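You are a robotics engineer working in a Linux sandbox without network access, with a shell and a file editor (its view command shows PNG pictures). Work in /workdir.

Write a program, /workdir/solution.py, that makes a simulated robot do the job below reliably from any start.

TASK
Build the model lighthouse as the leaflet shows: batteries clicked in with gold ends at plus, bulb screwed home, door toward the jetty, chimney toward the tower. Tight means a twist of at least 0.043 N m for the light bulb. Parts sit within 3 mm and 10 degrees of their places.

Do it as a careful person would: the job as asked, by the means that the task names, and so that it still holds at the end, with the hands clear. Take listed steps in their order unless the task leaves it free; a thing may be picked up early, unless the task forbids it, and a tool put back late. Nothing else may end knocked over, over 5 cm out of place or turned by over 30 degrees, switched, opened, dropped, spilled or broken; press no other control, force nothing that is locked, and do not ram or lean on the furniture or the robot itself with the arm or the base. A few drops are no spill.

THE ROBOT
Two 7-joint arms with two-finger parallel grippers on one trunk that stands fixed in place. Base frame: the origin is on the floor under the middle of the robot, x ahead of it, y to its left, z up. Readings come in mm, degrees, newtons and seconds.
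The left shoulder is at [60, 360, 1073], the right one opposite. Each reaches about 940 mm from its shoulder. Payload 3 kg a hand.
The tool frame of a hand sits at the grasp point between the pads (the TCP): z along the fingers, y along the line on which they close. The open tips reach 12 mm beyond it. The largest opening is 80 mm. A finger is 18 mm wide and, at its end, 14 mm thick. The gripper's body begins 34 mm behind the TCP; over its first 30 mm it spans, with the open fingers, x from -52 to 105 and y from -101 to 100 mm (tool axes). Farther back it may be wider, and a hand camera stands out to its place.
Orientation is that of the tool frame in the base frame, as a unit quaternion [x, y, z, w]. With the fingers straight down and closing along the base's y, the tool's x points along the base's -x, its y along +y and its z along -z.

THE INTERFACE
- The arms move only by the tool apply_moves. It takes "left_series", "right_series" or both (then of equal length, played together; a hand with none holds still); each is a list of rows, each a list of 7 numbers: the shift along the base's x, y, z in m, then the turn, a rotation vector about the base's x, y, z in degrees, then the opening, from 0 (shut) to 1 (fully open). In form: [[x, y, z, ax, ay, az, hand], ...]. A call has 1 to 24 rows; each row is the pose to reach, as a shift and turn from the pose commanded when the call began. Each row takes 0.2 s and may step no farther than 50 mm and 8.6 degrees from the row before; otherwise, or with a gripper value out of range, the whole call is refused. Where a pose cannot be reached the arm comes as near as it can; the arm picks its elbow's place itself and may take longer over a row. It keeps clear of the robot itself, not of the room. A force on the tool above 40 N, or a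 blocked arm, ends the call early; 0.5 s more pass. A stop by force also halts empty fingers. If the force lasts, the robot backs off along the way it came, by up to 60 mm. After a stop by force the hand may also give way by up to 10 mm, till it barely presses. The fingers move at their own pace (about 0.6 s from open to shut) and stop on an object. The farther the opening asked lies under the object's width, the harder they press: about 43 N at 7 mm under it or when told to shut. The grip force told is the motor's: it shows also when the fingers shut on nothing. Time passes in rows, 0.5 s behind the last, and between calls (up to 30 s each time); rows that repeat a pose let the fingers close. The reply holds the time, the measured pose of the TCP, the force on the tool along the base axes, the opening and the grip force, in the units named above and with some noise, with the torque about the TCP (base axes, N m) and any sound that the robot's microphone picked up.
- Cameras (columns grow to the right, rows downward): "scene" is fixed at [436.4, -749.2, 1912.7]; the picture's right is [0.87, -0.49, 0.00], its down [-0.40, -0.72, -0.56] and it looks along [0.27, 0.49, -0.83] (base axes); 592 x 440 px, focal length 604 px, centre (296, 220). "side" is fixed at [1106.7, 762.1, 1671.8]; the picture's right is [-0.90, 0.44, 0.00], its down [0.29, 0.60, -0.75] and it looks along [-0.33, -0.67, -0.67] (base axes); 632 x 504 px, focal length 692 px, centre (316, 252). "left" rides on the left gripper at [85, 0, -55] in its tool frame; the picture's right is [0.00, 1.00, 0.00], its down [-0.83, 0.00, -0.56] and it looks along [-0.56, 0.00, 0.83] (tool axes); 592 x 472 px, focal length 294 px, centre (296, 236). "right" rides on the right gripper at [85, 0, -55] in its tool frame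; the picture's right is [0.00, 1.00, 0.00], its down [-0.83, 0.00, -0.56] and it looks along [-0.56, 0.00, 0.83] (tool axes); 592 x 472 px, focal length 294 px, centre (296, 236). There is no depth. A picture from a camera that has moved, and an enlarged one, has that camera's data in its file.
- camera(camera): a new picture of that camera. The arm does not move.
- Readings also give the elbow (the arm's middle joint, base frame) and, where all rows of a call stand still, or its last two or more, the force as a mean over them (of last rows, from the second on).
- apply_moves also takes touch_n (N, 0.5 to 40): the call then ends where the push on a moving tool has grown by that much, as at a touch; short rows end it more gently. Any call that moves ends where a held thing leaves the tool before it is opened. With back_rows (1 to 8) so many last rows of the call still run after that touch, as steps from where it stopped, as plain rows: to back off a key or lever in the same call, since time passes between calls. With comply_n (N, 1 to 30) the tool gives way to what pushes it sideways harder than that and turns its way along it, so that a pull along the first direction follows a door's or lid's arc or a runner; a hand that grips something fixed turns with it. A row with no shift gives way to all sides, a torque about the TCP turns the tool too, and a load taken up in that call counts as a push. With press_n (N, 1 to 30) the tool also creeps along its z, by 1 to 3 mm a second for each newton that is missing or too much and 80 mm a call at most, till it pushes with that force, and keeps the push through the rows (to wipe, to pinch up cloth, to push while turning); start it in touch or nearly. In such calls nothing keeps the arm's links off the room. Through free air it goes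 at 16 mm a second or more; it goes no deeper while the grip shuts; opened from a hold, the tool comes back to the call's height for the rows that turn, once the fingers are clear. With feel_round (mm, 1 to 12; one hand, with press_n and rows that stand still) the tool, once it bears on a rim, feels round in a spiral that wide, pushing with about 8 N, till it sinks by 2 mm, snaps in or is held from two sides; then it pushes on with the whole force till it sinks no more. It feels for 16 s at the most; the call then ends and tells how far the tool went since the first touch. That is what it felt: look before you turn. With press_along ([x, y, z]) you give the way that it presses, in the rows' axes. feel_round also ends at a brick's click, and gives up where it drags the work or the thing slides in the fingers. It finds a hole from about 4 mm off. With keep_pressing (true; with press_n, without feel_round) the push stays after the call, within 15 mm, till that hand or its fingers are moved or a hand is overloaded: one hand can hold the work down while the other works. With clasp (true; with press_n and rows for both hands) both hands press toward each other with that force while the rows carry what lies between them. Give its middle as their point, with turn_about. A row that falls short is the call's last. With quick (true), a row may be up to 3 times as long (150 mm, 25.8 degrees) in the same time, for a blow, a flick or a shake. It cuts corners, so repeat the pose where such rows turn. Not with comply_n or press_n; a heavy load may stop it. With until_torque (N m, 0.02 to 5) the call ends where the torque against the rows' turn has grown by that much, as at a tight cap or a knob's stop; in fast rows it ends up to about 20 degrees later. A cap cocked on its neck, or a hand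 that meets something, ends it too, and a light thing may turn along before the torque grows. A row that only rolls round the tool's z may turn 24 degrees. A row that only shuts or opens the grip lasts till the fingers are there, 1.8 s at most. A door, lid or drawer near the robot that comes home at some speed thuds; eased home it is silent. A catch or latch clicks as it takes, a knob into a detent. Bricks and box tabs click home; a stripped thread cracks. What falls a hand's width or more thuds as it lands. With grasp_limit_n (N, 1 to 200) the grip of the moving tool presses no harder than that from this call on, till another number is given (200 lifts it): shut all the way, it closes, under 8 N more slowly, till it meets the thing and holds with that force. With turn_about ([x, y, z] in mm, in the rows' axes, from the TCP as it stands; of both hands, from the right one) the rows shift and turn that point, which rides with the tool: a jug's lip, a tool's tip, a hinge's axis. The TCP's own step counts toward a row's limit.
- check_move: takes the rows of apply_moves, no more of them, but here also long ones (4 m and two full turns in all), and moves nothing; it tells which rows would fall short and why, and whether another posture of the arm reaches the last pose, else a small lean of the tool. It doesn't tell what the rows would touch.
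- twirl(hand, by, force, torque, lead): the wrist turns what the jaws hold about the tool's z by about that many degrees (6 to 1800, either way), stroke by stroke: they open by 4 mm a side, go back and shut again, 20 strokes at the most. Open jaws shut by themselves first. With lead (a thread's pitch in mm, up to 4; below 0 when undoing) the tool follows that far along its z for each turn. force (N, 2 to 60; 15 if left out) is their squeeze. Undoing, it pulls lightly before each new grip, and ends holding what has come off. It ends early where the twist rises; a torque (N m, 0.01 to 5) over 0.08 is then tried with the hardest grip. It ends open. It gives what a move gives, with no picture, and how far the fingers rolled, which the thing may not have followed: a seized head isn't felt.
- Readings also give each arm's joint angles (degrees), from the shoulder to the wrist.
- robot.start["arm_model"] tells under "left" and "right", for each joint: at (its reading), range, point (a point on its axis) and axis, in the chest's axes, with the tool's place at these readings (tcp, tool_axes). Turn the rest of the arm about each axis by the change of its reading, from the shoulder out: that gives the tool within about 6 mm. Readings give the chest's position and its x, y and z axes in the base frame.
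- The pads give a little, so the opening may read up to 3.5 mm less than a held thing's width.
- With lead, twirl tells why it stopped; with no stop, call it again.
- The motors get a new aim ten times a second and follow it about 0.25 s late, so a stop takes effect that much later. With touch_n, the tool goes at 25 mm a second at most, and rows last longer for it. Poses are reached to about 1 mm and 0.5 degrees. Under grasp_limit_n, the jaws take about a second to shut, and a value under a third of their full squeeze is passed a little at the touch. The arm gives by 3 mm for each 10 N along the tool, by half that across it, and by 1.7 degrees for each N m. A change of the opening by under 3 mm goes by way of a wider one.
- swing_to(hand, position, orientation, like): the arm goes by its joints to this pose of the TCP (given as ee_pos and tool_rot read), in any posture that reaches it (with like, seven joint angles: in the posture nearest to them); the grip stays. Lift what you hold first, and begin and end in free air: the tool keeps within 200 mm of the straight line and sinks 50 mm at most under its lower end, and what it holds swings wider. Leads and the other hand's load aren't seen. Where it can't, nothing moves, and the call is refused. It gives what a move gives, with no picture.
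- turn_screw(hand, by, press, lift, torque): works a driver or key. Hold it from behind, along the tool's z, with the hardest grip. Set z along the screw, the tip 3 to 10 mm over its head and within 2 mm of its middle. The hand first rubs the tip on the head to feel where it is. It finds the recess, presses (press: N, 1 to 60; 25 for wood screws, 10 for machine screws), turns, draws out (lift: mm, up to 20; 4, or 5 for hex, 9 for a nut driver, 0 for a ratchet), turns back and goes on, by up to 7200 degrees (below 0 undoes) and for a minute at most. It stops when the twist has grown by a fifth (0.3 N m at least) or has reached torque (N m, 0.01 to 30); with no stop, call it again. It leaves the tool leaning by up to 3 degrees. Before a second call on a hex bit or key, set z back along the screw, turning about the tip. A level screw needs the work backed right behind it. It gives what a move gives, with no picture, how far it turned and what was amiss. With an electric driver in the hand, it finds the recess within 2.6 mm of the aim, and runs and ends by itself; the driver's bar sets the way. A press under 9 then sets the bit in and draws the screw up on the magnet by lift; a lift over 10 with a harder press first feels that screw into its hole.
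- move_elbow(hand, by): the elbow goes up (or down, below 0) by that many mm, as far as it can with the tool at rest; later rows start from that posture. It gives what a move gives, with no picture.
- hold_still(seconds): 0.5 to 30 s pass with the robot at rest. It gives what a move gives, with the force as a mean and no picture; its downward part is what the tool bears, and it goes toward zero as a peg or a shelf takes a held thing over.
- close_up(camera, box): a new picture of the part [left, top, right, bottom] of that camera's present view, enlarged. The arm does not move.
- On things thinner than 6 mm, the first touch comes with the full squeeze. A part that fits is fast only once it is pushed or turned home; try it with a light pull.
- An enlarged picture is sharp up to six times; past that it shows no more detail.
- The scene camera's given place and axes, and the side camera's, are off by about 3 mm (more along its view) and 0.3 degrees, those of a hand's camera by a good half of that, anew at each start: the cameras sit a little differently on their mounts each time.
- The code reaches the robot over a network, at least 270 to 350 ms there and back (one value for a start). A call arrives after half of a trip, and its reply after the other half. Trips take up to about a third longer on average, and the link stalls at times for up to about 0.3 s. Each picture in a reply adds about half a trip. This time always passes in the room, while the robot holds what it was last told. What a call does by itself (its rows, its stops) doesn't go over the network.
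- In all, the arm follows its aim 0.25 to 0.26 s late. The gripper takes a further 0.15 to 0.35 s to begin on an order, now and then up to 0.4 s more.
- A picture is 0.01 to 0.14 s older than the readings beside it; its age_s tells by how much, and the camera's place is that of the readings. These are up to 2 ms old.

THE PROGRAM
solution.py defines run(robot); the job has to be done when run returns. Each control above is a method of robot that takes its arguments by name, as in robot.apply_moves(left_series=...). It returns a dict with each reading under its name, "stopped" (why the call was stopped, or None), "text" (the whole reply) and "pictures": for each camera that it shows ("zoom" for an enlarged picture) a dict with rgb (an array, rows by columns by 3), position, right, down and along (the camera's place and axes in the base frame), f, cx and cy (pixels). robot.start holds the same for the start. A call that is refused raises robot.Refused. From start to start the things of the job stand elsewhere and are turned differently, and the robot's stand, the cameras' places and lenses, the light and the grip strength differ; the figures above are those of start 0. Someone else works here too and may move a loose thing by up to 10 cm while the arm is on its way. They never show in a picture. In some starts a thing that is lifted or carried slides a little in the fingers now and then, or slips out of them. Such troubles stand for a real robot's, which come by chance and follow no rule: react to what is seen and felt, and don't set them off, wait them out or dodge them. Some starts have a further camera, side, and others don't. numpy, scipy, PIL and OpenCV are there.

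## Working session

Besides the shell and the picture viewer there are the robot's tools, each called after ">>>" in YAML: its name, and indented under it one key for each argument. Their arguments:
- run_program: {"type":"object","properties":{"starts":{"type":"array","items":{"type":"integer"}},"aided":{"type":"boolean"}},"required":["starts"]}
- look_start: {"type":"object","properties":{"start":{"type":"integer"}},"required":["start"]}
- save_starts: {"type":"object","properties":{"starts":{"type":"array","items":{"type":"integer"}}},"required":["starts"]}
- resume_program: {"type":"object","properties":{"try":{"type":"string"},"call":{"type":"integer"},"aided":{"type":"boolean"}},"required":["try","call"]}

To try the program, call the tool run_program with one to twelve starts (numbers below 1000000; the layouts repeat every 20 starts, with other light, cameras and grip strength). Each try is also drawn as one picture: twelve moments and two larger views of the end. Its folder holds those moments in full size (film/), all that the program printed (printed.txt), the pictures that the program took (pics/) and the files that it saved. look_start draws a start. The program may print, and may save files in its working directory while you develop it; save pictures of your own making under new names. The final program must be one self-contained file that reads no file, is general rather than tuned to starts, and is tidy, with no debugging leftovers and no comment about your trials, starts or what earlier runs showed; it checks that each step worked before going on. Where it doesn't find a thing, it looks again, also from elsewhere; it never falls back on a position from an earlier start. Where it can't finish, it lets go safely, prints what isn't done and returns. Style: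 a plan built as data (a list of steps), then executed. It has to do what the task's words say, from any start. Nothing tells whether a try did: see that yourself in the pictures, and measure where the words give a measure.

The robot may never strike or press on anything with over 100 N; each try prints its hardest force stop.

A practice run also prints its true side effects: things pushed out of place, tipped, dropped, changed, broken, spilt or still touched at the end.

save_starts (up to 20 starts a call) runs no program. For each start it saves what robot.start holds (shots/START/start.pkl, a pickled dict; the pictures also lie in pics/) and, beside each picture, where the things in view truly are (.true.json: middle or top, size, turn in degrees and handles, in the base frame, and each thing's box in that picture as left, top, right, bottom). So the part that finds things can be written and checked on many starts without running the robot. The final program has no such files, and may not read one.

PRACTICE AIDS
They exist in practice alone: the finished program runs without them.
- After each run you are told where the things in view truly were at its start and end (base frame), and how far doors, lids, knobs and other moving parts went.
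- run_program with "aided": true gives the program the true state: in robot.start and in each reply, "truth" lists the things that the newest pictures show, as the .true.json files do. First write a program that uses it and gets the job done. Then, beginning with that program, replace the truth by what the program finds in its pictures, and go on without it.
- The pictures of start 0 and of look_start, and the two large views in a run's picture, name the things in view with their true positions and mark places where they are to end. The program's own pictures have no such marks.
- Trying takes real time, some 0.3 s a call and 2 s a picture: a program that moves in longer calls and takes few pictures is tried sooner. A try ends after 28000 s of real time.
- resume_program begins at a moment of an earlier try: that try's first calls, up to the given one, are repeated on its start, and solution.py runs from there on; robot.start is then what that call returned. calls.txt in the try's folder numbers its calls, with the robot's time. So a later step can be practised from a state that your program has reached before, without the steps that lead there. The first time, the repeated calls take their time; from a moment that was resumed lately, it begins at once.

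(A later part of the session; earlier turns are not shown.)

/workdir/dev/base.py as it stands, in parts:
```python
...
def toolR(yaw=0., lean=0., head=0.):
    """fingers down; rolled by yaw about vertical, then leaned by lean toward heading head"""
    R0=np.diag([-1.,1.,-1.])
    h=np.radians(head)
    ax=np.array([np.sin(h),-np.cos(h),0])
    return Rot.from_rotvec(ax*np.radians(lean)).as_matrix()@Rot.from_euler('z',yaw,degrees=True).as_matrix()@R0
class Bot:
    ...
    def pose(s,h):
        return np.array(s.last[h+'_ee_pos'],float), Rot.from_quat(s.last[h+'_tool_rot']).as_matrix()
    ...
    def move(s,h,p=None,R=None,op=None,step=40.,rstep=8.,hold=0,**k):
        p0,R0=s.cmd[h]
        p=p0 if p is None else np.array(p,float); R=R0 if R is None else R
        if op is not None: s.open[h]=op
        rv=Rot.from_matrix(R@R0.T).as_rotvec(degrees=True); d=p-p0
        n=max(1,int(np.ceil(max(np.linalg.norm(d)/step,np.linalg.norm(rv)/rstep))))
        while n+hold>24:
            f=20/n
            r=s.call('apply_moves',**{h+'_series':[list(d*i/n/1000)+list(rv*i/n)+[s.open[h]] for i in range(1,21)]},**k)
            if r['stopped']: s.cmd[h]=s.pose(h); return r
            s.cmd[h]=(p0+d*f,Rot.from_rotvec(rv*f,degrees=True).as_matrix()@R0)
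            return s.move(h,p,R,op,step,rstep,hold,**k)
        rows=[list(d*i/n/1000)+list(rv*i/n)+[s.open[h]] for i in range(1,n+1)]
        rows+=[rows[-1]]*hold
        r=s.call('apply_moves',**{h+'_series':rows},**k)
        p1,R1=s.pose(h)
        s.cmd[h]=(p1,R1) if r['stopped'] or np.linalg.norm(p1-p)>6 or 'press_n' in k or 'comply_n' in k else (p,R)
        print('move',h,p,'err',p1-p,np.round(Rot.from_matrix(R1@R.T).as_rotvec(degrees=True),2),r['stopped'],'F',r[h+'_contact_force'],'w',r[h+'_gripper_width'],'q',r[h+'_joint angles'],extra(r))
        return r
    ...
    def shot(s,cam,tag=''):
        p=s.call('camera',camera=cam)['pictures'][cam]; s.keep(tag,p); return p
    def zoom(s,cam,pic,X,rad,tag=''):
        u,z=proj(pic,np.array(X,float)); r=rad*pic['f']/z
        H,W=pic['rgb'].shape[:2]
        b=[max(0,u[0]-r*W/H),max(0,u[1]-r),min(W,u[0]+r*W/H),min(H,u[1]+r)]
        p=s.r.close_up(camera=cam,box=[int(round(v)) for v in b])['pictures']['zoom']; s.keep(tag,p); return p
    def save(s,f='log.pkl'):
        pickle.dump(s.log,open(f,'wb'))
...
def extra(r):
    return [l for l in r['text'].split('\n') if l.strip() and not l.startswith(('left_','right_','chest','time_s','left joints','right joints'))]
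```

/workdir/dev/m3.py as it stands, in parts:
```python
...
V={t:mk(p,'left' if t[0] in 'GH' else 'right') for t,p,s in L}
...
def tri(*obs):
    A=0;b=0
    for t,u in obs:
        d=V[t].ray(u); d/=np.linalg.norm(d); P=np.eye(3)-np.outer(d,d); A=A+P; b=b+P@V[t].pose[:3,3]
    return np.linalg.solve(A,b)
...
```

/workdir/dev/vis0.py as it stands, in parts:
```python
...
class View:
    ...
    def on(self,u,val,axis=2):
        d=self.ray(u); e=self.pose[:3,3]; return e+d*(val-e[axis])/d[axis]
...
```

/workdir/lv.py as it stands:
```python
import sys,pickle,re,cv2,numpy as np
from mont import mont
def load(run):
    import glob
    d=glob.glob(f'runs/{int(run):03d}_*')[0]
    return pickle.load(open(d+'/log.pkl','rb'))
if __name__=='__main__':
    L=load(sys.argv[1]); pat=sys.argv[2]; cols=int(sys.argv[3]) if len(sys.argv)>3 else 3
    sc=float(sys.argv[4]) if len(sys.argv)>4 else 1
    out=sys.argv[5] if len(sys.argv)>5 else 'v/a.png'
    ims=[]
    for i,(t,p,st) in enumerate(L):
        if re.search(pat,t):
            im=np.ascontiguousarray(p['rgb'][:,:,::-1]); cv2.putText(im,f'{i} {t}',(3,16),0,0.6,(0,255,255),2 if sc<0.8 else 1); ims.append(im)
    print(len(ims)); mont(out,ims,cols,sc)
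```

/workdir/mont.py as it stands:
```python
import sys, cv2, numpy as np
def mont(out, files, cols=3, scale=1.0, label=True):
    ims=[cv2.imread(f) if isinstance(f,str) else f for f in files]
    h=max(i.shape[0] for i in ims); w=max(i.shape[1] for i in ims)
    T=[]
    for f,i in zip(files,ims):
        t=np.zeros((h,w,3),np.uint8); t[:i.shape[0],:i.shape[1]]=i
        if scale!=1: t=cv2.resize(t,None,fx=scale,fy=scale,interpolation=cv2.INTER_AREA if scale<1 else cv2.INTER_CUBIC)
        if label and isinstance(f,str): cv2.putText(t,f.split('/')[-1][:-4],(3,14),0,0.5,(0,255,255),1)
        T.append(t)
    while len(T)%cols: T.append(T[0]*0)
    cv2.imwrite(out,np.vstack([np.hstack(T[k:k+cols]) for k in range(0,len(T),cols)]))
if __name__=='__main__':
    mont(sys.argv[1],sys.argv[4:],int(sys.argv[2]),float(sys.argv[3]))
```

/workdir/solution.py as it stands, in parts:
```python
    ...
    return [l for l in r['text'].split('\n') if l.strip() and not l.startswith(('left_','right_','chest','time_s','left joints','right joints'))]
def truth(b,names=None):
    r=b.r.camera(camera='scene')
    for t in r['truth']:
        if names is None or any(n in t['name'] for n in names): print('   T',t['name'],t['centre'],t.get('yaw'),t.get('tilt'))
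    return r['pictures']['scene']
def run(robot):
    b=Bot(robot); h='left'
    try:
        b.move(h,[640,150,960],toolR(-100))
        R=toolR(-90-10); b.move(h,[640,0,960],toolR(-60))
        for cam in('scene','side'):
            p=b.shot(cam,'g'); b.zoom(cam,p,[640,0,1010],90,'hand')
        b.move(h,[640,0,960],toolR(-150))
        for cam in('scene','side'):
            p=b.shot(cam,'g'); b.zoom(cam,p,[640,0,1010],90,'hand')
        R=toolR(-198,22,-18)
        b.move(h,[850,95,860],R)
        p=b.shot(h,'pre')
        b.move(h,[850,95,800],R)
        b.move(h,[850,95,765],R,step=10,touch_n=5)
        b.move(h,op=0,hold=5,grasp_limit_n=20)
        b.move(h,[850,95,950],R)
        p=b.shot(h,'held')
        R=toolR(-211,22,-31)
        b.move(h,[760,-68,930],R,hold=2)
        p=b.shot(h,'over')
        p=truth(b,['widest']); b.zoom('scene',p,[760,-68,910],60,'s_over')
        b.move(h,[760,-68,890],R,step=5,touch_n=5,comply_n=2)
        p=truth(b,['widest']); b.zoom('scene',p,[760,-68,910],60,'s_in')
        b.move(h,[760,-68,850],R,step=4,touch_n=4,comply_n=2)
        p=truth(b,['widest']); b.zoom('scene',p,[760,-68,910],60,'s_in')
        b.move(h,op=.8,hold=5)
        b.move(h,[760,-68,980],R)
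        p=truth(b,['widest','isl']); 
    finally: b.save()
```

>>> run_program:
  starts: [12]
  aided: true

```text
start 12: the program ran to its end; ended at 38 s after 31 calls; force stops 0; side effects: none; picture: runs/006_start12/film.png
truly, at the start (base frame, mm): cottage middle [845.0, -290.0, 764.0], turned -90.0 degrees; cottage roof middle [755.0, -292.0, 768.0], turned -90.0 degrees; chimney middle [687.0, -355.0, 761.0], turned -90.0 degrees; jetty middle [683.0, -280.0, 754.0], turned -90.0 degrees; widest tower drum middle [850.0, 95.0, 760.0], turned -90.0 degrees; wide tower drum middle [760.0, 30.0, 760.0], turned -90.0 degrees; middling tower drum middle [825.0, 170.0, 760.0], turned -90.0 degrees; narrow tower drum middle [760.0, 108.0, 760.0], turned -90.0 degrees; narrowest tower drum middle [747.0, 175.0, 760.0], turned -90.0 degrees; gallery middle [850.0, 8.0, 755.0], turned -90.0 degrees; lantern middle [840.0, -390.0, 765.0], turned -90.0 degrees; lantern dome middle [765.0, -392.0, 766.0], turned -90.0 degrees; battery middle [690.0, 130.0, 756.0], turned -90.0 degrees; battery middle [690.0, 40.0, 756.0], turned -90.0 degrees; light bulb middle [695.0, -415.0, 766.0], turned -90.0 degrees; orange t-shirt middle [717.0, 315.0, 765.0]
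truly, at the end (base frame, mm): cottage middle [845.0, -290.0, 764.0], turned -90.0 degrees; cottage roof middle [755.0, -292.0, 768.0], turned -90.0 degrees; chimney middle [687.0, -355.0, 761.0], turned -90.0 degrees; jetty middle [683.0, -280.0, 754.0], turned -90.0 degrees; widest tower drum middle [760.0, -68.0, 784.0], turned -103.0 degrees; wide tower drum middle [760.0, 30.0, 760.0], turned -90.0 degrees; middling tower drum middle [825.0, 170.0, 760.0], turned -90.0 degrees; narrow tower drum middle [760.0, 108.0, 760.0], turned -90.0 degrees; narrowest tower drum middle [747.0, 175.0, 760.0], turned -90.0 degrees; gallery middle [850.0, 8.0, 755.0], turned -90.0 degrees; lantern middle [840.0, -390.0, 765.0], turned -90.0 degrees; lantern dome middle [765.0, -392.0, 766.0], turned -90.0 degrees; battery middle [690.0, 130.0, 756.0], turned -90.0 degrees; battery middle [690.0, 40.0, 756.0], turned -90.0 degrees; light bulb middle [695.0, -415.0, 766.0], turned -90.0 degrees; model island middle [740.0, -120.0, 825.0], turned -90.0 degrees
60.] err [-0.6 -0.1 -0.6] [ 0.01  0.16 -0.14] None F [-0.1, -0.8, -0.7] w 80.0 q [7.3, 19.1, 13.5, 110.6, -5.6, 50.9, -76.5] []
move left [640.   0. 960.] err [-1.1 -0.9 -0.7] [ 0.1  -0.06  0.25] None F [0.5, 0.9, 0.6] w 80.0 q [23.3, 30.0, 10.3, 93.5, -6.3, 57.2, -24.1] []
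move left [640.   0. 960.] err [-0.5  1.1 -0.4] [ 0.06 -0.22 -0.34] None F [-0.1, 0.2, 0.3] w 80.0 q [10.6, 31.9, 25.4, 93.5, -15.6, 58.0, -109.3] []
move left [850.  95. 860.] err [-0.3  2.1  1.3] [-0.01  0.27 -0.43] None F [-0.8, -0.5, 0.0] w 80.0 q [1.7, 61.5, 25.7, 65.4, -32.8, 37.4, -164.9] []
move left [850.  95. 800.] err [0.8 3.1 1.3] [-0.09  0.05 -0.2 ] None F [-0.4, -0.3, 0.9] w 80.0 q [3.2, 68.2, 23.8, 61.6, -34.0, 33.8, -164.4] []
move left [850.  95. 765.] err [-0.3 -0.1  0.6] [-0.07  0.17 -0.2 ] None F [-0.6, 0.6, -0.2] w 80.0 q [4.6, 72.9, 22.8, 57.9, -34.3, 32.5, -164.4] []
move left [850.  95. 765.] err [-0.2 -0.1  0.6] [-0.07  0.17 -0.2 ] None F [-0.5, 0.1, 0.0] w 54.5 q [4.6, 72.9, 22.8, 57.9, -34.3, 32.5, -164.4] []
move left [850.  95. 950.] err [ 0.5 -1.7 -0.4] [-0.07  0.19 -0.18] None F [0.1, 0.1, -0.3] w 54.5 q [0.7, 54.4, 28.5, 65.3, -30.6, 44.7, -166.1] []
move left [760. -68. 930.] err [-1.5 -0.4 -2. ] [0.13 0.07 0.05] None F [0.3, -0.1, 0.0] w 54.5 q [10.7, 53.2, 30.4, 71.9, -34.8, 40.7, -162.5] []
   T widest tower drum [759.0, -68.0, 922.0] -103.0 0
move left [760. -68. 890.] err [-1.2 -0.6 -2.2] [ 0.08 -0.03  0.17] None F [0.1, 0.4, -0.7] w 54.5 q [11.6, 56.6, 28.8, 71.6, -36.2, 37.5, -161.5] []
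   T widest tower drum [759.0, -68.0, 882.0] -103.0 0
move left [760. -68. 850.] err [-0.3  0.3 17.6] [ 0.08 -0.03  0.17] stopped in row 8 (left hand): the force on the tool changed by as much as was asked; the commanded pose now lies on the row's line, as far along as the tool got F [0.9, 0.4, 0.7] w 54.5 q [12.0, 58.6, 28.0, 70.9, -36.8, 36.1, -161.2] ["stopped in row 8 (left hand): the force on the tool changed by as much as was asked; the commanded pose now lies on the row's line, as far along as the tool got"]
   T widest tower drum [760.0, -68.0, 862.0] -103.0 0
move left [759.7 -67.7 867.6] err [-0.1 -0.1 -0.1] [ 0.03  0.11 -0.01] None F [-0.4, 0.5, -0.9] w 64.6 q [12.0, 58.6, 28.0, 70.9, -36.8, 36.1, -161.2] []
move left [760. -68. 980.] err [-1.2 -1.  -1.5] [0.11 0.07 0.16] None F [-0.1, 0.0, 0.7] w 64.6 q [10.0, 49.8, 32.3, 70.7, -33.0, 45.4, -163.8] []
   T widest tower drum [760.0, -68.0, 784.0] -103.0 0
   T model island [740.0, -120.0, 825.0] -90.0 0
```

```bash
cd /workdir; head -12 runs/006*/printed.txt | cut -c1-300; python3 lv.py 6 'hand|held|over|s_in|pre' 4 0.75
```

```text
move left [640. 150. 960.] err [-0.6 -0.1 -0.6] [ 0.01  0.16 -0.14] None F [-0.1, -0.8, -0.7] w 80.0 q [7.3, 19.1, 13.5, 110.6, -5.6, 50.9, -76.5] []
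move left [640.   0. 960.] err [-1.1 -0.9 -0.7] [ 0.1  -0.06  0.25] None F [0.5, 0.9, 0.6] w 80.0 q [23.3, 30.0, 10.3, 93.5, -6.3, 57.2, -24.1] []
move left [640.   0. 960.] err [-0.5  1.1 -0.4] [ 0.06 -0.22 -0.34] None F [-0.1, 0.2, 0.3] w 80.0 q [10.6, 31.9, 25.4, 93.5, -15.6, 58.0, -109.3] []
move left [850.  95. 860.] err [-0.3  2.1  1.3] [-0.01  0.27 -0.43] None F [-0.8, -0.5, 0.0] w 80.0 q [1.7, 61.5, 25.7, 65.4, -32.8, 37.4, -164.9] []
move left [850.  95. 800.] err [0.8 3.1 1.3] [-0.09  0.05 -0.2 ] None F [-0.4, -0.3, 0.9] w 80.0 q [3.2, 68.2, 23.8, 61.6, -34.0, 33.8, -164.4] []
move left [850.  95. 765.] err [-0.3 -0.1  0.6] [-0.07  0.17 -0.2 ] None F [-0.6, 0.6, -0.2] w 80.0 q [4.6, 72.9, 22.8, 57.9, -34.3, 32.5, -164.4] []
move left [850.  95. 765.] err [-0.2 -0.1  0.6] [-0.07  0.17 -0.2 ] None F [-0.5, 0.1, 0.0] w 54.5 q [4.6, 72.9, 22.8, 57.9, -34.3, 32.5, -164.4] []
move left [850.  95. 950.] err [ 0.5 -1.7 -0.4] [-0.07  0.19 -0.18] None F [0.1, 0.1, -0.3] w 54.5 q [0.7, 54.4, 28.5, 65.3, -30.6, 44.7, -166.1] []
move left [760. -68. 930.] err [-1.5 -0.4 -2. ] [0.13 0.07 0.05] None F [0.3, -0.1, 0.0] w 54.5 q [10.7, 53.2, 30.4, 71.9, -34.8, 40.7, -162.5] []
   T widest tower drum [759.0, -68.0, 922.0] -103.0 0
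move left [760. -68. 890.] err [-1.2 -0.6 -2.2] [ 0.08 -0.03  0.17] None F [0.1, 0.4, -0.7] w 54.5 q [11.6, 56.6, 28.8, 71.6, -36.2, 37.5, -161.5] []
   T widest tower drum [759.0, -68.0, 882.0] -103.0 0
10
```

View /workdir/v/a.png

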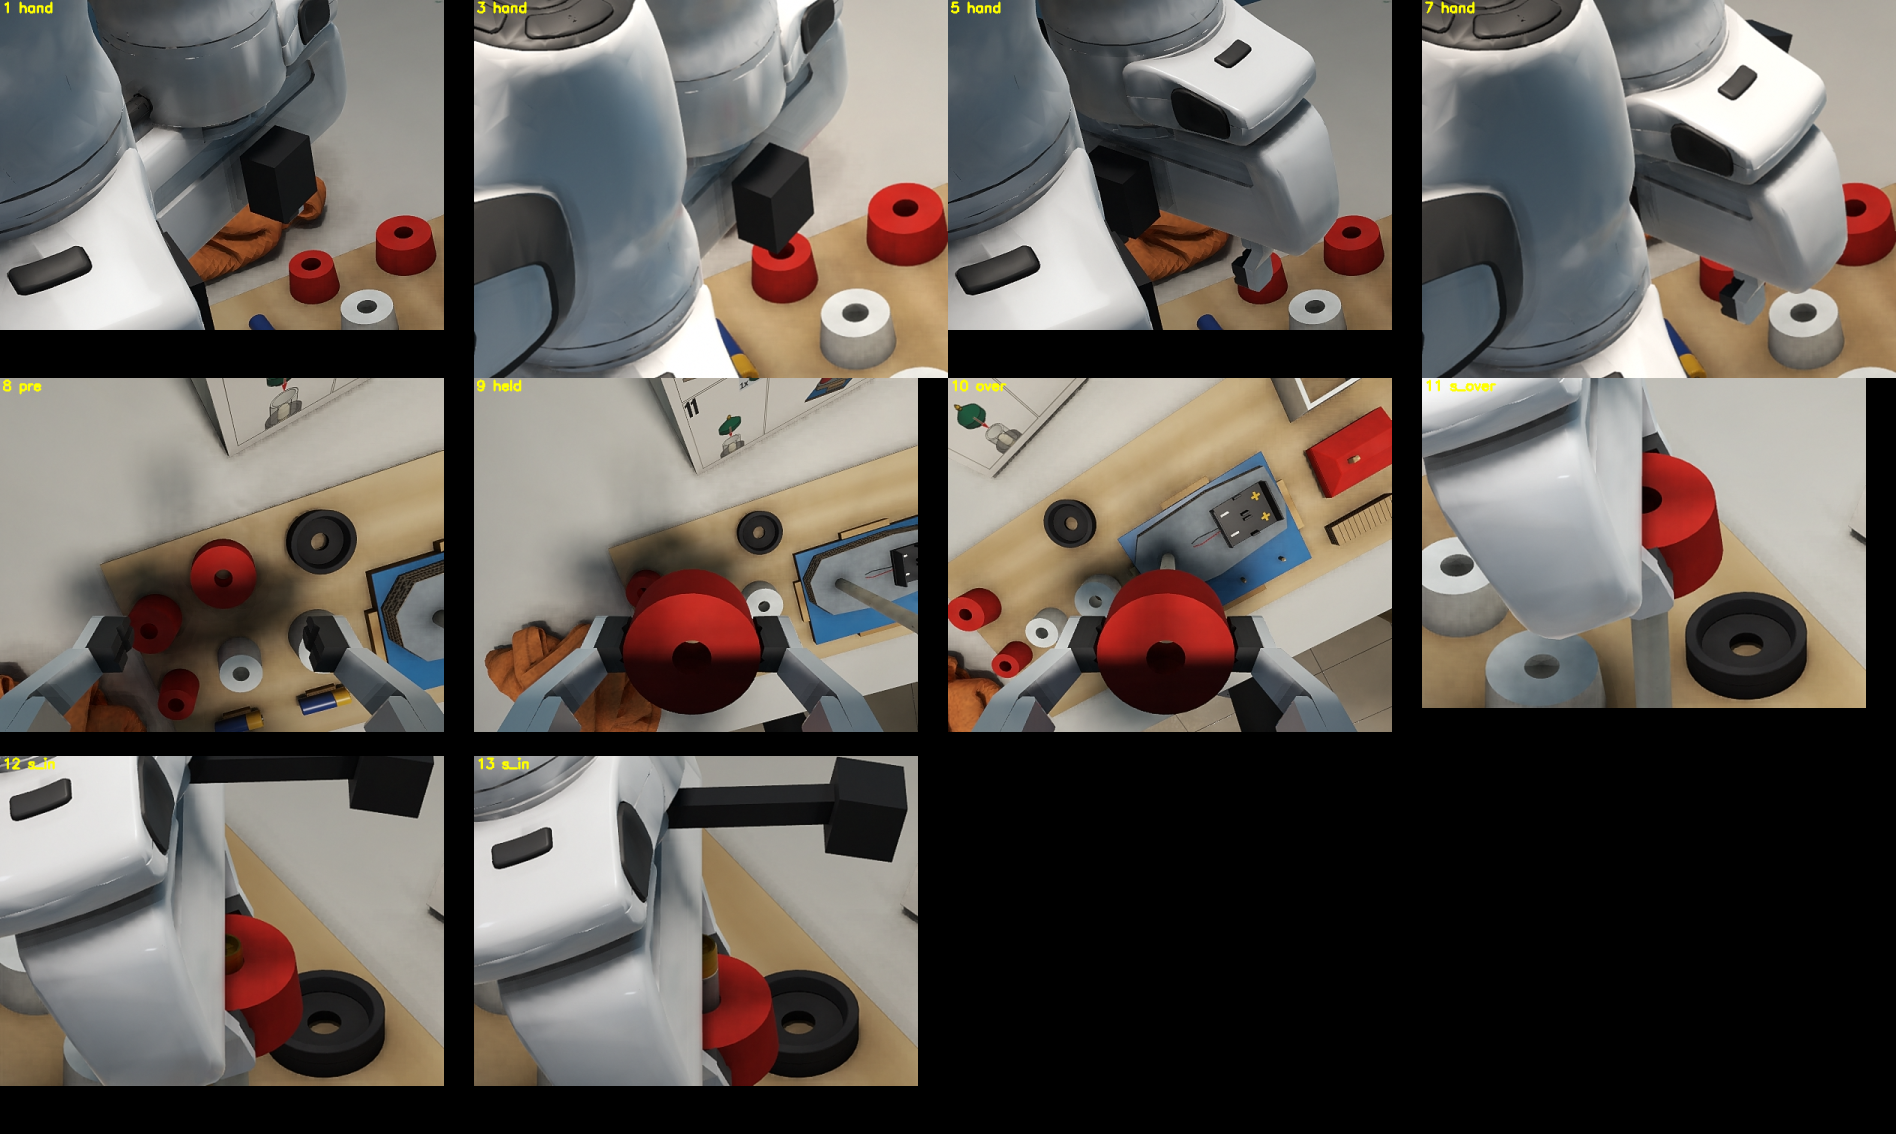

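```bash
cd /workdir; python3 - <<'EOF'
s=open('dev/base.py').read()
s=s.replace("""print('move',h,p,'err',p1-p,np.round(Rot.from_matrix(R1@R.T).as_rotvec(degrees=True),2),r['stopped'],'F',r[h+'_contact_force'],'w',r[h+'_gripper_width'],'q',r[h+'_joint angles'],extra(r))""",
"""print('mv',p,'e',p1-p,'F',r[h+'_contact_force'],'w',r[h+'_gripper_width'],'q4 %.0f'%r[h+'_joint angles'][3],*extra(r))""")
s=s.replace("return [l for l in","return [l.replace('the force on the tool changed by as much as was asked; the commanded pose now lies on the row\\'s line, as far along as the tool got','TOUCH') for l in")
s+='''
def truth(b,names=None):
    r=b.r.camera(camera='scene')
    for t in r['truth']:
        if names is None or any(n in t['name'] for n in names): print('   T',t['name'],t['centre'],t.get('yaw'),t.get('tilt'))
    return r['pictures']['scene']
def exact(b,h,p,R=None,tol=.6):
    p=np.array(p,float); b.move(h,p,R,hold=2)
    for i in range(3):
        e=b.pose(h)[0]-p
        if np.linalg.norm(e[:2])<tol: break
        b.move(h,b.cmd[h][0]-e*[.7,.7,0],hold=2)
def pick(b,h,p,R,w,op,force=15,up=930,tag=''):
    print('--- pick',tag)
    p=np.array(p,float)
    b.move(h,[p[0],p[1],max(up,b.cmd[h][0][2])],R,op=op/80)
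    exact(b,h,p+[0,0,25])
    b.move(h,[*b.cmd[h][0][:2],p[2]],step=5,touch_n=4)
    b.move(h,op=0,hold=1,grasp_limit_n=force)
    b.move(h,p+[0,0,20],step=10)
    b.move(h,[p[0],p[1],up])
    pic=b.shot(h,tag+'_heldfull'); b.zoom(h,pic,b.pose(h)[0]+[0,0,-6],40,tag+'_held')
def put(b,h,p,R,op,clear=18,up=930,tag='',touch=6,comply=1.5):
    print('--- put',tag)
    p=np.array(p,float)
    b.move(h,[p[0],p[1],up],R)
    exact(b,h,p+[0,0,clear])
    b.move(h,[*b.cmd[h][0][:2],p[2]-3],step=3,touch_n=touch,comply_n=comply)
    print('   above seat',b.pose(h)[0]-p)
    pic=b.shot(h,tag+'_infull'); b.zoom(h,pic,b.pose(h)[0]+[0,0,-12],45,tag+'_in')
    b.move(h,op=op/80,hold=1)
    b.move(h,b.cmd[h][0]+[0,0,30],step=10)
    pic=b.shot(h,tag+'_afterfull'); b.zoom(h,pic,p+[0,0,-12],45,tag+'_after')
'''
open('dev/base.py','w').write(s)
EOF
cat > dev/e5.py <<'EOF'
def run(robot):
    b=Bot(robot); h='right'
    try:
        b.move('left',[450,400,1050])
        for k,(y,bay,R,dz) in enumerate(((40,772,toolR(90),0),(130,748,toolR(90,15,90),0))):
            pick(b,h,[690,y,764.5],R,14,30,tag=f'bat{k}')
            put(b,h,[bay,-162,764.5-755.7+782.3],R,20,tag=f'bat{k}',touch=4)
            truth(b,['batt'])
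            b.move(h,[bay,-162,815],toolR(90),op=0,hold=2)
            r=b.move(h,[bay,-162,795],step=2,touch_n=8)
            truth(b,['batt'])
            r=b.move(h,[bay,-162,790],step=1,touch_n=20)
            truth(b,['batt'])
            b.move(h,[bay,-162,830])
            pic=b.shot(h,'f'); b.zoom(h,pic,[760,-162,780],40,f'bat{k}_pressed')
            b.move(h,[bay,-162,930])
        pick(b,h,[683,-280,763],toolR(0),74,80,tag='jetty')
        put(b,h,[691.3,-155,772],toolR(0),80,tag='jetty')
        b.move(h,[691,-155,930])
        pick(b,h,[845,-290,774],toolR(90),56,72,tag='cottage')
        put(b,h,[760,-162,798],toolR(90),68,tag='cottage',clear=22)
        b.move(h,[760,-162,930])
        pick(b,h,[755,-292,766.5],toolR(90),58,72,tag='roof')
        put(b,h,[760,-162,816.5],toolR(90),70,tag='roof')
        b.move(h,[760,-162,930])
        pick(b,h,[687,-355,767],toolR(90),14,30,tag='chimney')
        put(b,h,[760,-144,847],toolR(90),28,tag='chimney')
        b.move(h,[760,-144,960])
    finally: b.save()
EOF
cat dev/base.py dev/e5.py > solution.py
```

```text
(no output)
```

>>> run_program:
  starts: [12]
  aided: true

```text
start 12: the program ran to its end; ended at 195 s after 140 calls; force stops 0; side effects: none; picture: runs/007_start12/film.png
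truly, at the start (base frame, mm): cottage middle [845.0, -290.0, 764.0], turned -90.0 degrees; cottage roof middle [755.0, -292.0, 768.0], turned -90.0 degrees; chimney middle [687.0, -355.0, 761.0], turned -90.0 degrees; jetty middle [683.0, -280.0, 754.0], turned -90.0 degrees; widest tower drum middle [850.0, 95.0, 760.0], turned -90.0 degrees; wide tower drum middle [760.0, 30.0, 760.0], turned -90.0 degrees; middling tower drum middle [825.0, 170.0, 760.0], turned -90.0 degrees; narrow tower drum middle [760.0, 108.0, 760.0], turned -90.0 degrees; narrowest tower drum middle [747.0, 175.0, 760.0], turned -90.0 degrees; gallery middle [850.0, 8.0, 755.0], turned -90.0 degrees; lantern middle [840.0, -390.0, 765.0], turned -90.0 degrees; lantern dome middle [765.0, -392.0, 766.0], turned -90.0 degrees; battery middle [690.0, 130.0, 756.0], turned -90.0 degrees; battery middle [690.0, 40.0, 756.0], turned -90.0 degrees; light bulb middle [695.0, -415.0, 766.0], turned -90.0 degrees; orange t-shirt middle [717.0, 315.0, 765.0]
truly, at the end (base frame, mm): cottage middle [761.0, -162.0, 788.0], turned -90.0 degrees; cottage roof middle [761.0, -163.0, 818.0], turned -90.0 degrees; chimney middle [760.0, -145.0, 841.0], turned -90.0 degrees; jetty middle [693.0, -156.0, 763.0], turned -90.0 degrees; widest tower drum middle [850.0, 95.0, 760.0], turned -90.0 degrees; wide tower drum middle [761.0, 30.0, 760.0], turned -90.0 degrees; middling tower drum middle [825.0, 170.0, 760.0], turned -90.0 degrees; narrow tower drum middle [760.0, 108.0, 760.0], turned -90.0 degrees; narrowest tower drum middle [746.0, 174.0, 760.0], turned -90.0 degrees; gallery middle [851.0, 8.0, 755.0], turned -90.0 degrees; lantern middle [842.0, -390.0, 765.0], turned -90.0 degrees;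 lantern dome middle [767.0, -393.0, 766.0], turned -90.0 degrees; battery middle [691.0, 129.0, 756.0], turned -90.0 degrees; battery middle [774.0, -163.0, 782.0], turned -88.0 degrees; light bulb middle [697.0, -416.0, 766.0], turned -90.0 degrees; model island middle [742.0, -121.0, 825.0], turned -90.0 degrees
 q4 80
--- pick roof
mv [ 755. -292.  930.] e [ 0.9  1.6 -0.1] F [0.2, -0.3, -0.1] w 71.6 q4 90
mv [ 755.  -292.   791.5] e [-0.1  0.4 -0.6] F [1.4, -0.8, 0.0] w 71.6 q4 90
mv [ 755.  -292.   766.5] e [0.5 0.  0.5] F [0.3, 0.3, 0.2] w 71.6 q4 88
mv [ 755.  -292.   766.5] e [0.5 0.4 0.2] F [0.4, -0.1, 0.2] w 57.7 q4 88
mv [ 755.  -292.   786.5] e [0.1 0.8 0. ] F [0.1, -0.5, -1.1] w 57.7 q4 89
mv [ 755. -292.  930.] e [-0.9 -0.2 -0.6] F [-0.2, -1.3, -1.2] w 57.7 q4 90
--- put roof
mv [ 760. -162.  930.] e [-2.1 -0.3 -1.9] F [0.1, -0.6, -0.1] w 57.7 q4 81
mv [ 760.  -162.   834.5] e [-0.4 -0.9 -0.4] F [0.2, -0.1, -0.5] w 57.7 q4 81
mv [ 760.28 -161.37  834.5 ] e [-0.18 -0.53 -0.6 ] F [0.2, 0.0, -0.3] w 57.7 q4 81
mv [ 760.28 -161.37  813.5 ] e [ 0.12 -0.53  3.1 ] F [-0.4, 0.1, 0.9] w 57.7 q4 81 stopped in row 7 (right hand): TOUCH
   above seat [0.4 0.1 0.1]
mv [ 760.4 -161.9  816.6] e [0. 0. 0.] F [0.2, -0.1, -0.1] w 69.4 q4 81
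mv [ 760.4 -161.9  846.6] e [-0.5 -0.9 -0.2] F [-0.6, 0.8, -0.7] w 69.4 q4 81
mv [ 760. -162.  930.] e [0.6 0.3 0.9] F [0.7, -0.1, 0.0] w 69.4 q4 80
--- pick chimney
mv [ 687. -355.  930.] e [0.5 0.7 1.4] F [0.1, 0.5, -0.6] w 42.5 q4 109
mv [ 687. -355.  792.] e [ 2.2 -1.2  1.5] F [0.5, -1.0, 0.7] w 29.5 q4 108
mv [ 685.46 -354.16  792.  ] e [ 2.34 -1.34  1.5 ] F [0.2, 0.2, -0.9] w 29.5 q4 109
mv [ 684.9  -353.81  792.  ] e [ 1.3  -0.99  1.4 ] F [0.8, -0.5, -0.4] w 29.5 q4 109
mv [ 685.46 -353.95  792.  ] e [ 0.84 -0.95  0.5 ] F [-0.3, 0.3, -0.1] w 29.5 q4 109
mv [ 685.46 -353.95  767.  ] e [ 0.54 -0.15  0.  ] F [0.2, 0.1, -0.9] w 29.5 q4 108
mv [ 685.46 -353.95  767.  ] e [ 0.54 -0.25  0.1 ] F [0.5, 0.4, 0.2] w 13.9 q4 108
mv [ 687. -355.  787.] e [ 0.8 -1.   0.4] F [-0.1, -0.6, 0.3] w 13.9 q4 108
mv [ 687. -355.  930.] e [-1.3  0.   1.2] F [-0.2, -1.0, -1.2] w 13.9 q4 110
--- put chimney
mv [ 760. -144.  930.] e [-0.2 -0.8  2.5] F [-0.1, -0.7, -0.9] w 13.9 q4 78
mv [ 760. -144.  865.] e [-0.4 -1.7  0.6] F [-0.1, 0.0, 0.3] w 13.9 q4 80
mv [ 760.28 -142.81  865.  ] e [-0.98 -1.49  0.8 ] F [0.1, 0.3, -0.1] w 13.9 q4 80
mv [ 760.77 -142.6   865.  ] e [-0.97 -1.1  -0.2 ] F [-0.4, -0.8, 0.3] w 13.9 q4 79
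mv [ 760.77 -142.6   844.  ] e [-0.37 -0.5   2.8 ] F [-0.3, 0.1, 4.7] w 13.9 q4 79
   above seat [ 0.4  0.9 -0.2]
mv [ 760.4 -143.1  846.8] e [0.3 0.2 0.2] F [-0.4, 0.7, 0.1] w 28.0 q4 79
mv [ 760.4 -143.1  876.8] e [ 0.   0.  -3.4] F [-1.1, 0.2, -0.1] w 28.0 q4 79
mv [ 760. -144.  960.] e [-0.8  0.6 -3.9] F [0.4, 0.8, -0.1] w 28.0 q4 77
```

```bash
cd /workdir; head -62 runs/007*/printed.txt | cut -c1-220; python3 lv.py 7 'bat.*(held|in|after|pressed)$' 4 0.75
```

```text
mv [ 450.  400. 1050.] e [-1.2  0.2  0. ] F [0.0, -0.7, 0.1] w 80.0 q4 149
--- pick bat0
mv [ 690.   40. 1090.] e [0.6 0.4 1.6] F [0.0, -0.2, 0.5] w 30.4 q4 56
mv [690.   40.  789.5] e [ 0.2 -0.1  0.7] F [-0.6, 0.8, 0.4] w 30.4 q4 72
mv [690.   40.  764.5] e [-0.8  0.7 -0.2] F [0.2, -0.1, -0.2] w 30.4 q4 71
mv [690.   40.  764.5] e [-0.2  0.5  0.6] F [-0.2, -0.3, 0.2] w 12.9 q4 71
mv [690.   40.  784.5] e [ 0.7 -0.4 -0.5] F [-0.2, -0.3, -1.2] w 12.9 q4 72
mv [690.  40. 930.] e [ 0.2 -1.   1.2] F [0.3, 0.1, 0.0] w 12.6 q4 73
--- put bat0
mv [ 772. -162.  930.] e [-0.4 -0.2  0.4] F [0.1, 0.1, 0.3] w 12.6 q4 76
mv [ 772.  -162.   809.1] e [-2.  -1.2 -1.6] F [0.3, 0.2, -0.3] w 12.6 q4 77
mv [ 773.4  -161.16  809.1 ] e [-1.6  -0.94 -0.6 ] F [-0.1, 0.5, -0.3] w 12.6 q4 76
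mv [ 773.4  -161.16  788.1 ] e [-0.9  -0.84  9.5 ] F [0.6, -0.3, -1.3] w 12.6 q4 76 stopped in row 6 (right hand): TOUCH
   above seat [0.5 0.  6.5]
mv [ 772.5 -162.   797.6] e [0.6 0.4 1.1] F [-0.5, -0.1, 1.4] w 20.2 q4 76
mv [ 772.5 -162.   827.6] e [0.  0.4 0.7] F [0.0, 0.1, -0.6] w 20.2 q4 77
   T battery [690.0, 130.0, 756.0] -90.0 0
   T battery [772.0, -163.0, 786.0] -90.0 1
mv [ 772. -162.  815.] e [0.1 0.  1.2] F [-0.3, -0.2, -0.7] w 0.0 q4 77
mv [ 772. -162.  795.] e [0.  0.1 6.3] F [0.6, 0.0, 1.0] w 0.0 q4 77 heard: snap stopped in row 10 (right hand): TOUCH
   T battery [690.0, 130.0, 756.0] -90.0 0
   T battery [772.0, -163.0, 782.0] -90.0 10
mv [ 772. -162.  790.] e [ 2.8  0.1 10.4] F [-3.5, -1.5, 18.3] w 0.2 q4 75
   T battery [690.0, 130.0, 756.0] -90.0 0
   T battery [773.0, -163.0, 782.0] -90.0 20
mv [ 772. -162.  830.] e [ -1.9   1.1 -10. ] F [0.6, 0.8, 1.1] w 0.0 q4 77
mv [ 772. -162.  930.] e [-0.4  0.5  0.3] F [-0.2, -1.2, -1.4] w 0.0 q4 76
--- pick bat1
mv [690. 130. 930.] e [ 0.9 -0.9 -0.1] F [1.0, 0.2, 0.6] w 30.1 q4 65
mv [690.  130.  789.5] e [ 0.  -0.6 -1.2] F [-0.3, -0.2, -0.2] w 30.1 q4 62
mv [690.  130.  764.5] e [-0.3 -1.7 -0.8] F [0.2, 0.4, -0.5] w 30.1 q4 60
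mv [690.  130.  764.5] e [-0.2 -1.6 -0.7] F [-0.4, -1.3, 0.7] w 18.8 q4 60
mv [690.  130.  784.5] e [-0.8  0.3 -1.2] F [0.3, 0.0, 0.9] w 5.7 q4 62 stopped in row 2 (right hand): the held thing left the tool; the commanded pose is now the measured one
mv [690. 130. 930.] e [-0.9 -0.1  0.7] F [0.4, 0.4, 0.1] w 0.0 q4 65
--- put bat1
mv [ 748. -162.  930.] e [-0.3  0.1  1.6] F [-0.3, -0.3, 0.6] w 0.0 q4 89
mv [ 748.  -162.   809.1] e [-1.  -1.1  0.1] F [-0.2, -0.6, 0.8] w 0.0 q4 89
mv [ 748.7  -161.23  809.1 ] e [-0.8  -0.67  0.  ] F [0.0, 0.1, 0.4] w 0.0 q4 88
mv [ 748.7  -161.23  788.1 ] e [-0.9  -0.17  7.9 ] F [-0.5, 0.1, 0.9] w 0.0 q4 88 stopped in row 6 (right hand): TOUCH
   above seat [-0.2  0.6  4.9]
mv [ 747.8 -161.4  796. ] e [-2.1  0.   0.7] F [-6.8, -0.3, 1.3] w 19.1 q4 88
mv [ 747.8 -161.4  826. ] e [0.8 0.4 0.7] F [0.0, -0.6, -0.1] w 20.2 q4 89
   T battery [691.0, 129.0, 756.0] -90.0 15
   T battery [775.0, -163.0, 782.0] -87.0 65
mv [ 748. -162.  815.] e [-0.4  0.1 -0.1] F [-0.2, 0.6, -0.8] w 0.0 q4 84
mv [ 748. -162.  795.] e [-0.3  0.1 -0.2] F [0.0, -0.1, -0.5] w 0.0 q4 84
   T battery [691.0, 129.0, 756.0] -90.0 15
   T battery [775.0, -163.0, 782.0] -87.0 65
mv [ 748. -162.  790.] e [0.2 0.8 4.1] F [-1.9, 1.0, 6.2] w 0.0 q4 84
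   T battery [691.0, 129.0, 756.0] -90.0 15
   T battery [775.0, -163.0, 782.0] -87.0 65
mv [ 748. -162.  830.] e [-0.3  1.  -0.2] F [0.1, 0.7, 0.1] w 0.0 q4 85
mv [ 748. -162.  930.] e [-0.4 -0.7  2.6] F [0.7, -0.1, 0.5] w 0.0 q4 84
--- pick jetty
mv [ 683. -280.  930.] e [-0.1  0.5  0.7] F [0.8, 0.5, 0.2] w 79.9 q4 109
mv [ 683. -280.  788.] e [-1.   0.7 -0.4] F [0.6, -0.1, 0.1] w 79.9 q4 109
mv [ 683.7  -280.49  788.  ] e [ 0.2  -0.01 -0.2 ] F [-0.8, 0.2, -0.1] w 79.9 q4 108
mv [ 683.07 -280.14  788.  ] e [-0.07  0.44 -0.2 ] F [-0.1, -0.5, 0.6] w 79.9 q4 109
mv [ 683.07 -280.14  763.  ] e [-0.67 -0.66 -0.9 ] F [0.1, 0.3, 0.6] w 79.9 q4 108
mv [ 683.07 -280.14  763.  ] e [-0.57 -0.56 -0.7 ] F [-0.3, -0.3, 0.1] w 73.7 q4 108
mv [ 683. -280.  783.] e [-0.7 -0.7  0.3] F [-0.2, -0.5, 0.0] w 73.7 q4 108
mv [ 683. -280.  930.] e [-0.7  1.2 -0.2] F [0.1, -0.2, -0.4] w 73.7 q4 109
8
```

View /workdir/v/a.png

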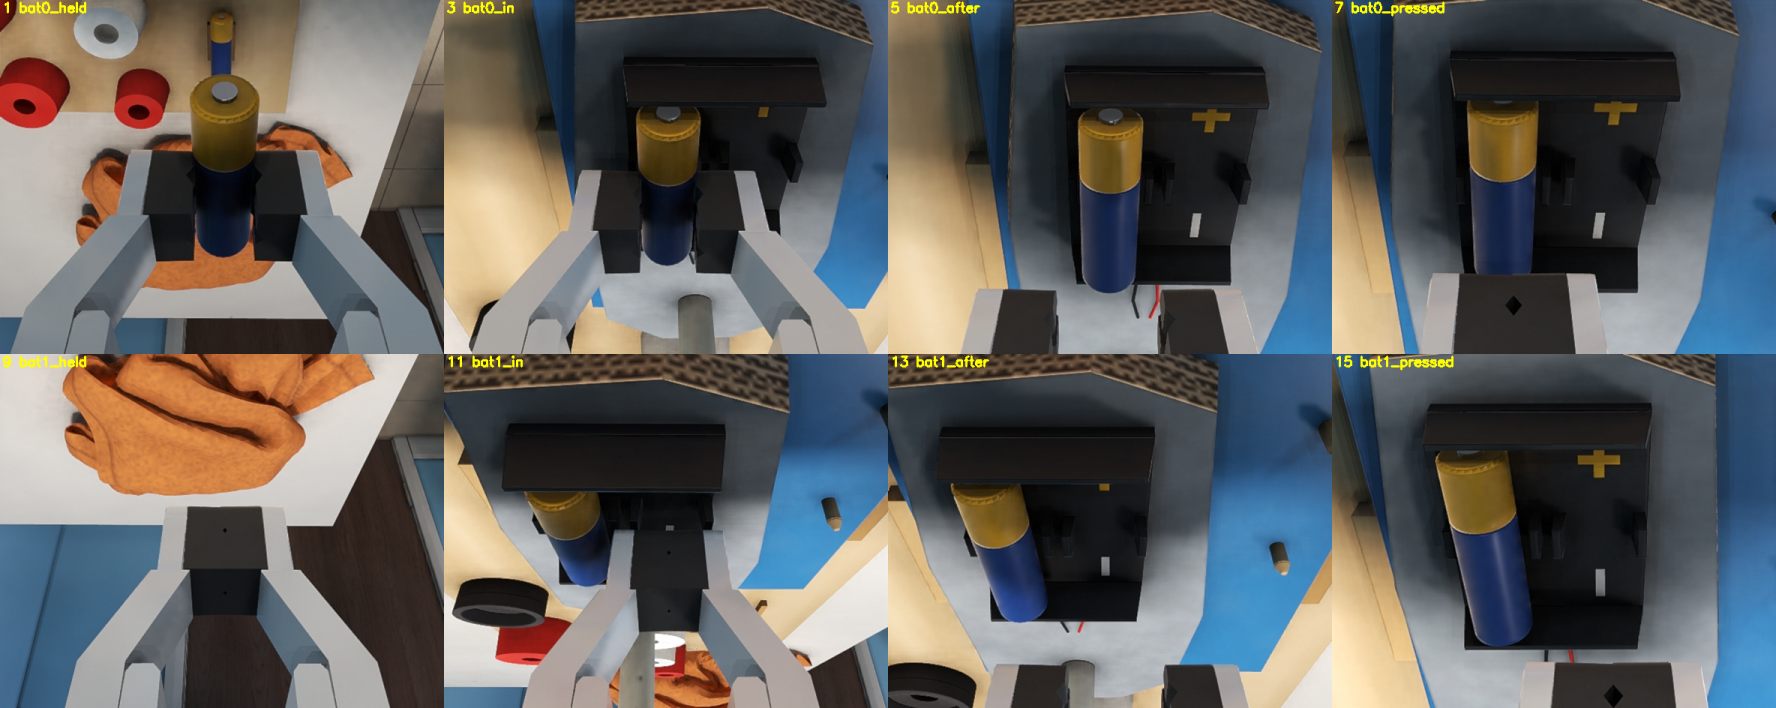

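```bash
cd /workdir; sed -n '63,92p' runs/007*/printed.txt | cut -c1-160 | grep -A1 -E 'TOUCH|above|heard'; python3 lv.py 7 '(jetty|cottage|roof|chimney)_(held|after)$' 4 0.75
```

```text
mv [ 691.3 -155.   769. ] e [ 0.3  0.  10.9] F [-0.6, 0.4, 1.0] w 73.7 q4 99 stopped in row 6 (right hand): TOUCH
   above seat [0.3 0.  7.9]
mv [ 691.6 -155.   779.9] e [0. 0. 0.] F [0.1, -0.1, 0.3] w 80.1 q4 99
--
mv [ 760.98 -162.35  795.  ] e [-0.48  0.35 13.1 ] F [-0.6, -0.2, -0.9] w 55.6 q4 80 stopped in row 7 (right hand): TOUCH
   above seat [ 0.5  0.  10.1]
mv [ 760.5 -162.   808.1] e [0.  0.  0.5] F [-0.7, -0.7, -0.2] w 67.5 q4 80
8
```

View /workdir/v/a.png

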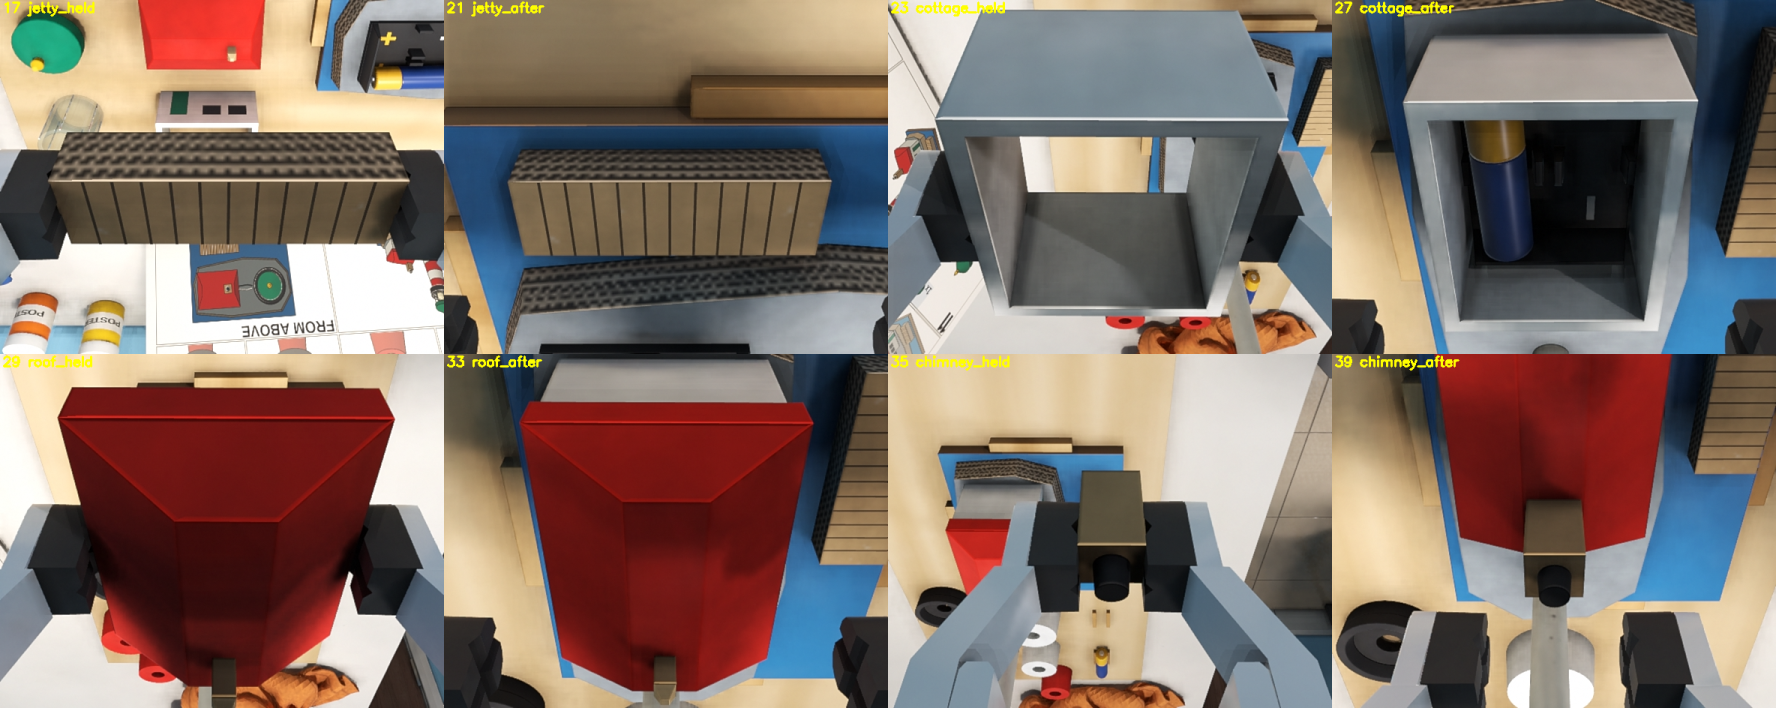

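```bash
cd /workdir; cat > dev/e6.py <<'EOF'
def where(b):
    r=b.r.camera(camera='scene'); return {t['name']:np.array(t['centre'],float) for t in r['truth']}
def run(robot):
    b=Bot(robot); h='right'
    try:
        b.move('right',[600,-300,1000],toolR(0))
        b.move('right',[450,-450,1050],toolR(0))
        W=where(b); post=W['model island'][:2]+[20,52]
        h='left'
        b.move(h,[650,200,1000],toolR(-100))
        for k,n in enumerate(['widest','wide','middling','narrow','narrowest']):
            c=W[n+' tower drum']; hd=np.degrees(np.arctan2(c[1]-360,c[0]-60))
            pick(b,h,[c[0],c[1],765],toolR(hd-180,22,hd),0,80-5*k,tag=n,up=940)
            z=789+24*k
            put(b,h,[*post,max(z,874)],toolR(-211,22,-31),72-5*k,clear=924-max(z,874),up=940,tag=n)
            b.move(h,[*post,950])
        c=W['gallery']
        b.move(h,[c[0],c[1],950],toolR(-211,30,-31))
        b.move(h,[c[0],c[1],940],toolR(-62,0,-62)@np.eye(3) if False else toolR(-225,35,-45))
        r=robot.check_move(left_series=[[0,0,-.175]+list(Rot.from_matrix(toolR(-242,40,-62)@b.cmd[h][1].T).as_rotvec(degrees=True))+[1]]); print(r['text'])
        pick(b,h,[c[0],c[1],765],toolR(-242,40,-62),0,70,tag='gallery',up=940)
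        put(b,h,[*post,909],toolR(-211,40,-31),68,clear=16,up=940,tag='gallery')
        b.move(h,[*post,970])
        b.move(h,[600,200,1050],toolR(-120))
        b.move(h,[450,400,1050],toolR(-90))
        truth(b)
    finally: b.save()
EOF
cat dev/base.py dev/e6.py > solution.py; tail -1 runs/007*/calls.txt; cat > dev/m5.py <<'EOF'
import sys; sys.path[:0]=['/workdir','/workdir/dev']
from m3 import *
import pickle
s=pickle.load(open('shots/12/start.pkl','rb')); v=View(s['pictures']['scene'])
s2=pickle.load(open('shots/3/start.pkl','rb')); V['s12']=v; V['s3']=View(s2['pictures']['scene'])
print(tri(('s12',(362,46)),('s3',(56,118))),tri(('s12',(554,135)),('s3',(204,27))),tri(('s12',(309,173)),('s3',(167,284))),tri(('s12',(466,279)),('s3',(278,162))))
print([v.on(u,748) for u in((333,428),(449,346),(262,148))])
print([v.on(u,742) for u in((180,290),(240,400))])
EOF
python3 dev/m5.py
```

```text
140 194.6 s apply_moves
[1076.5    69.97 1015.87] [1118.01 -345.46 1021.1 ] [944.68  52.17 753.71] [ 985.91 -365.48  759.15]
[array([ 643.08, -443.28,  748.  ]), array([ 884.55, -440.06,  748.  ]), array([893.26, 190.21, 748.  ])]
[array([556.43, -85.11, 742.  ]), array([ 549.26, -328.39,  742.  ])]
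```

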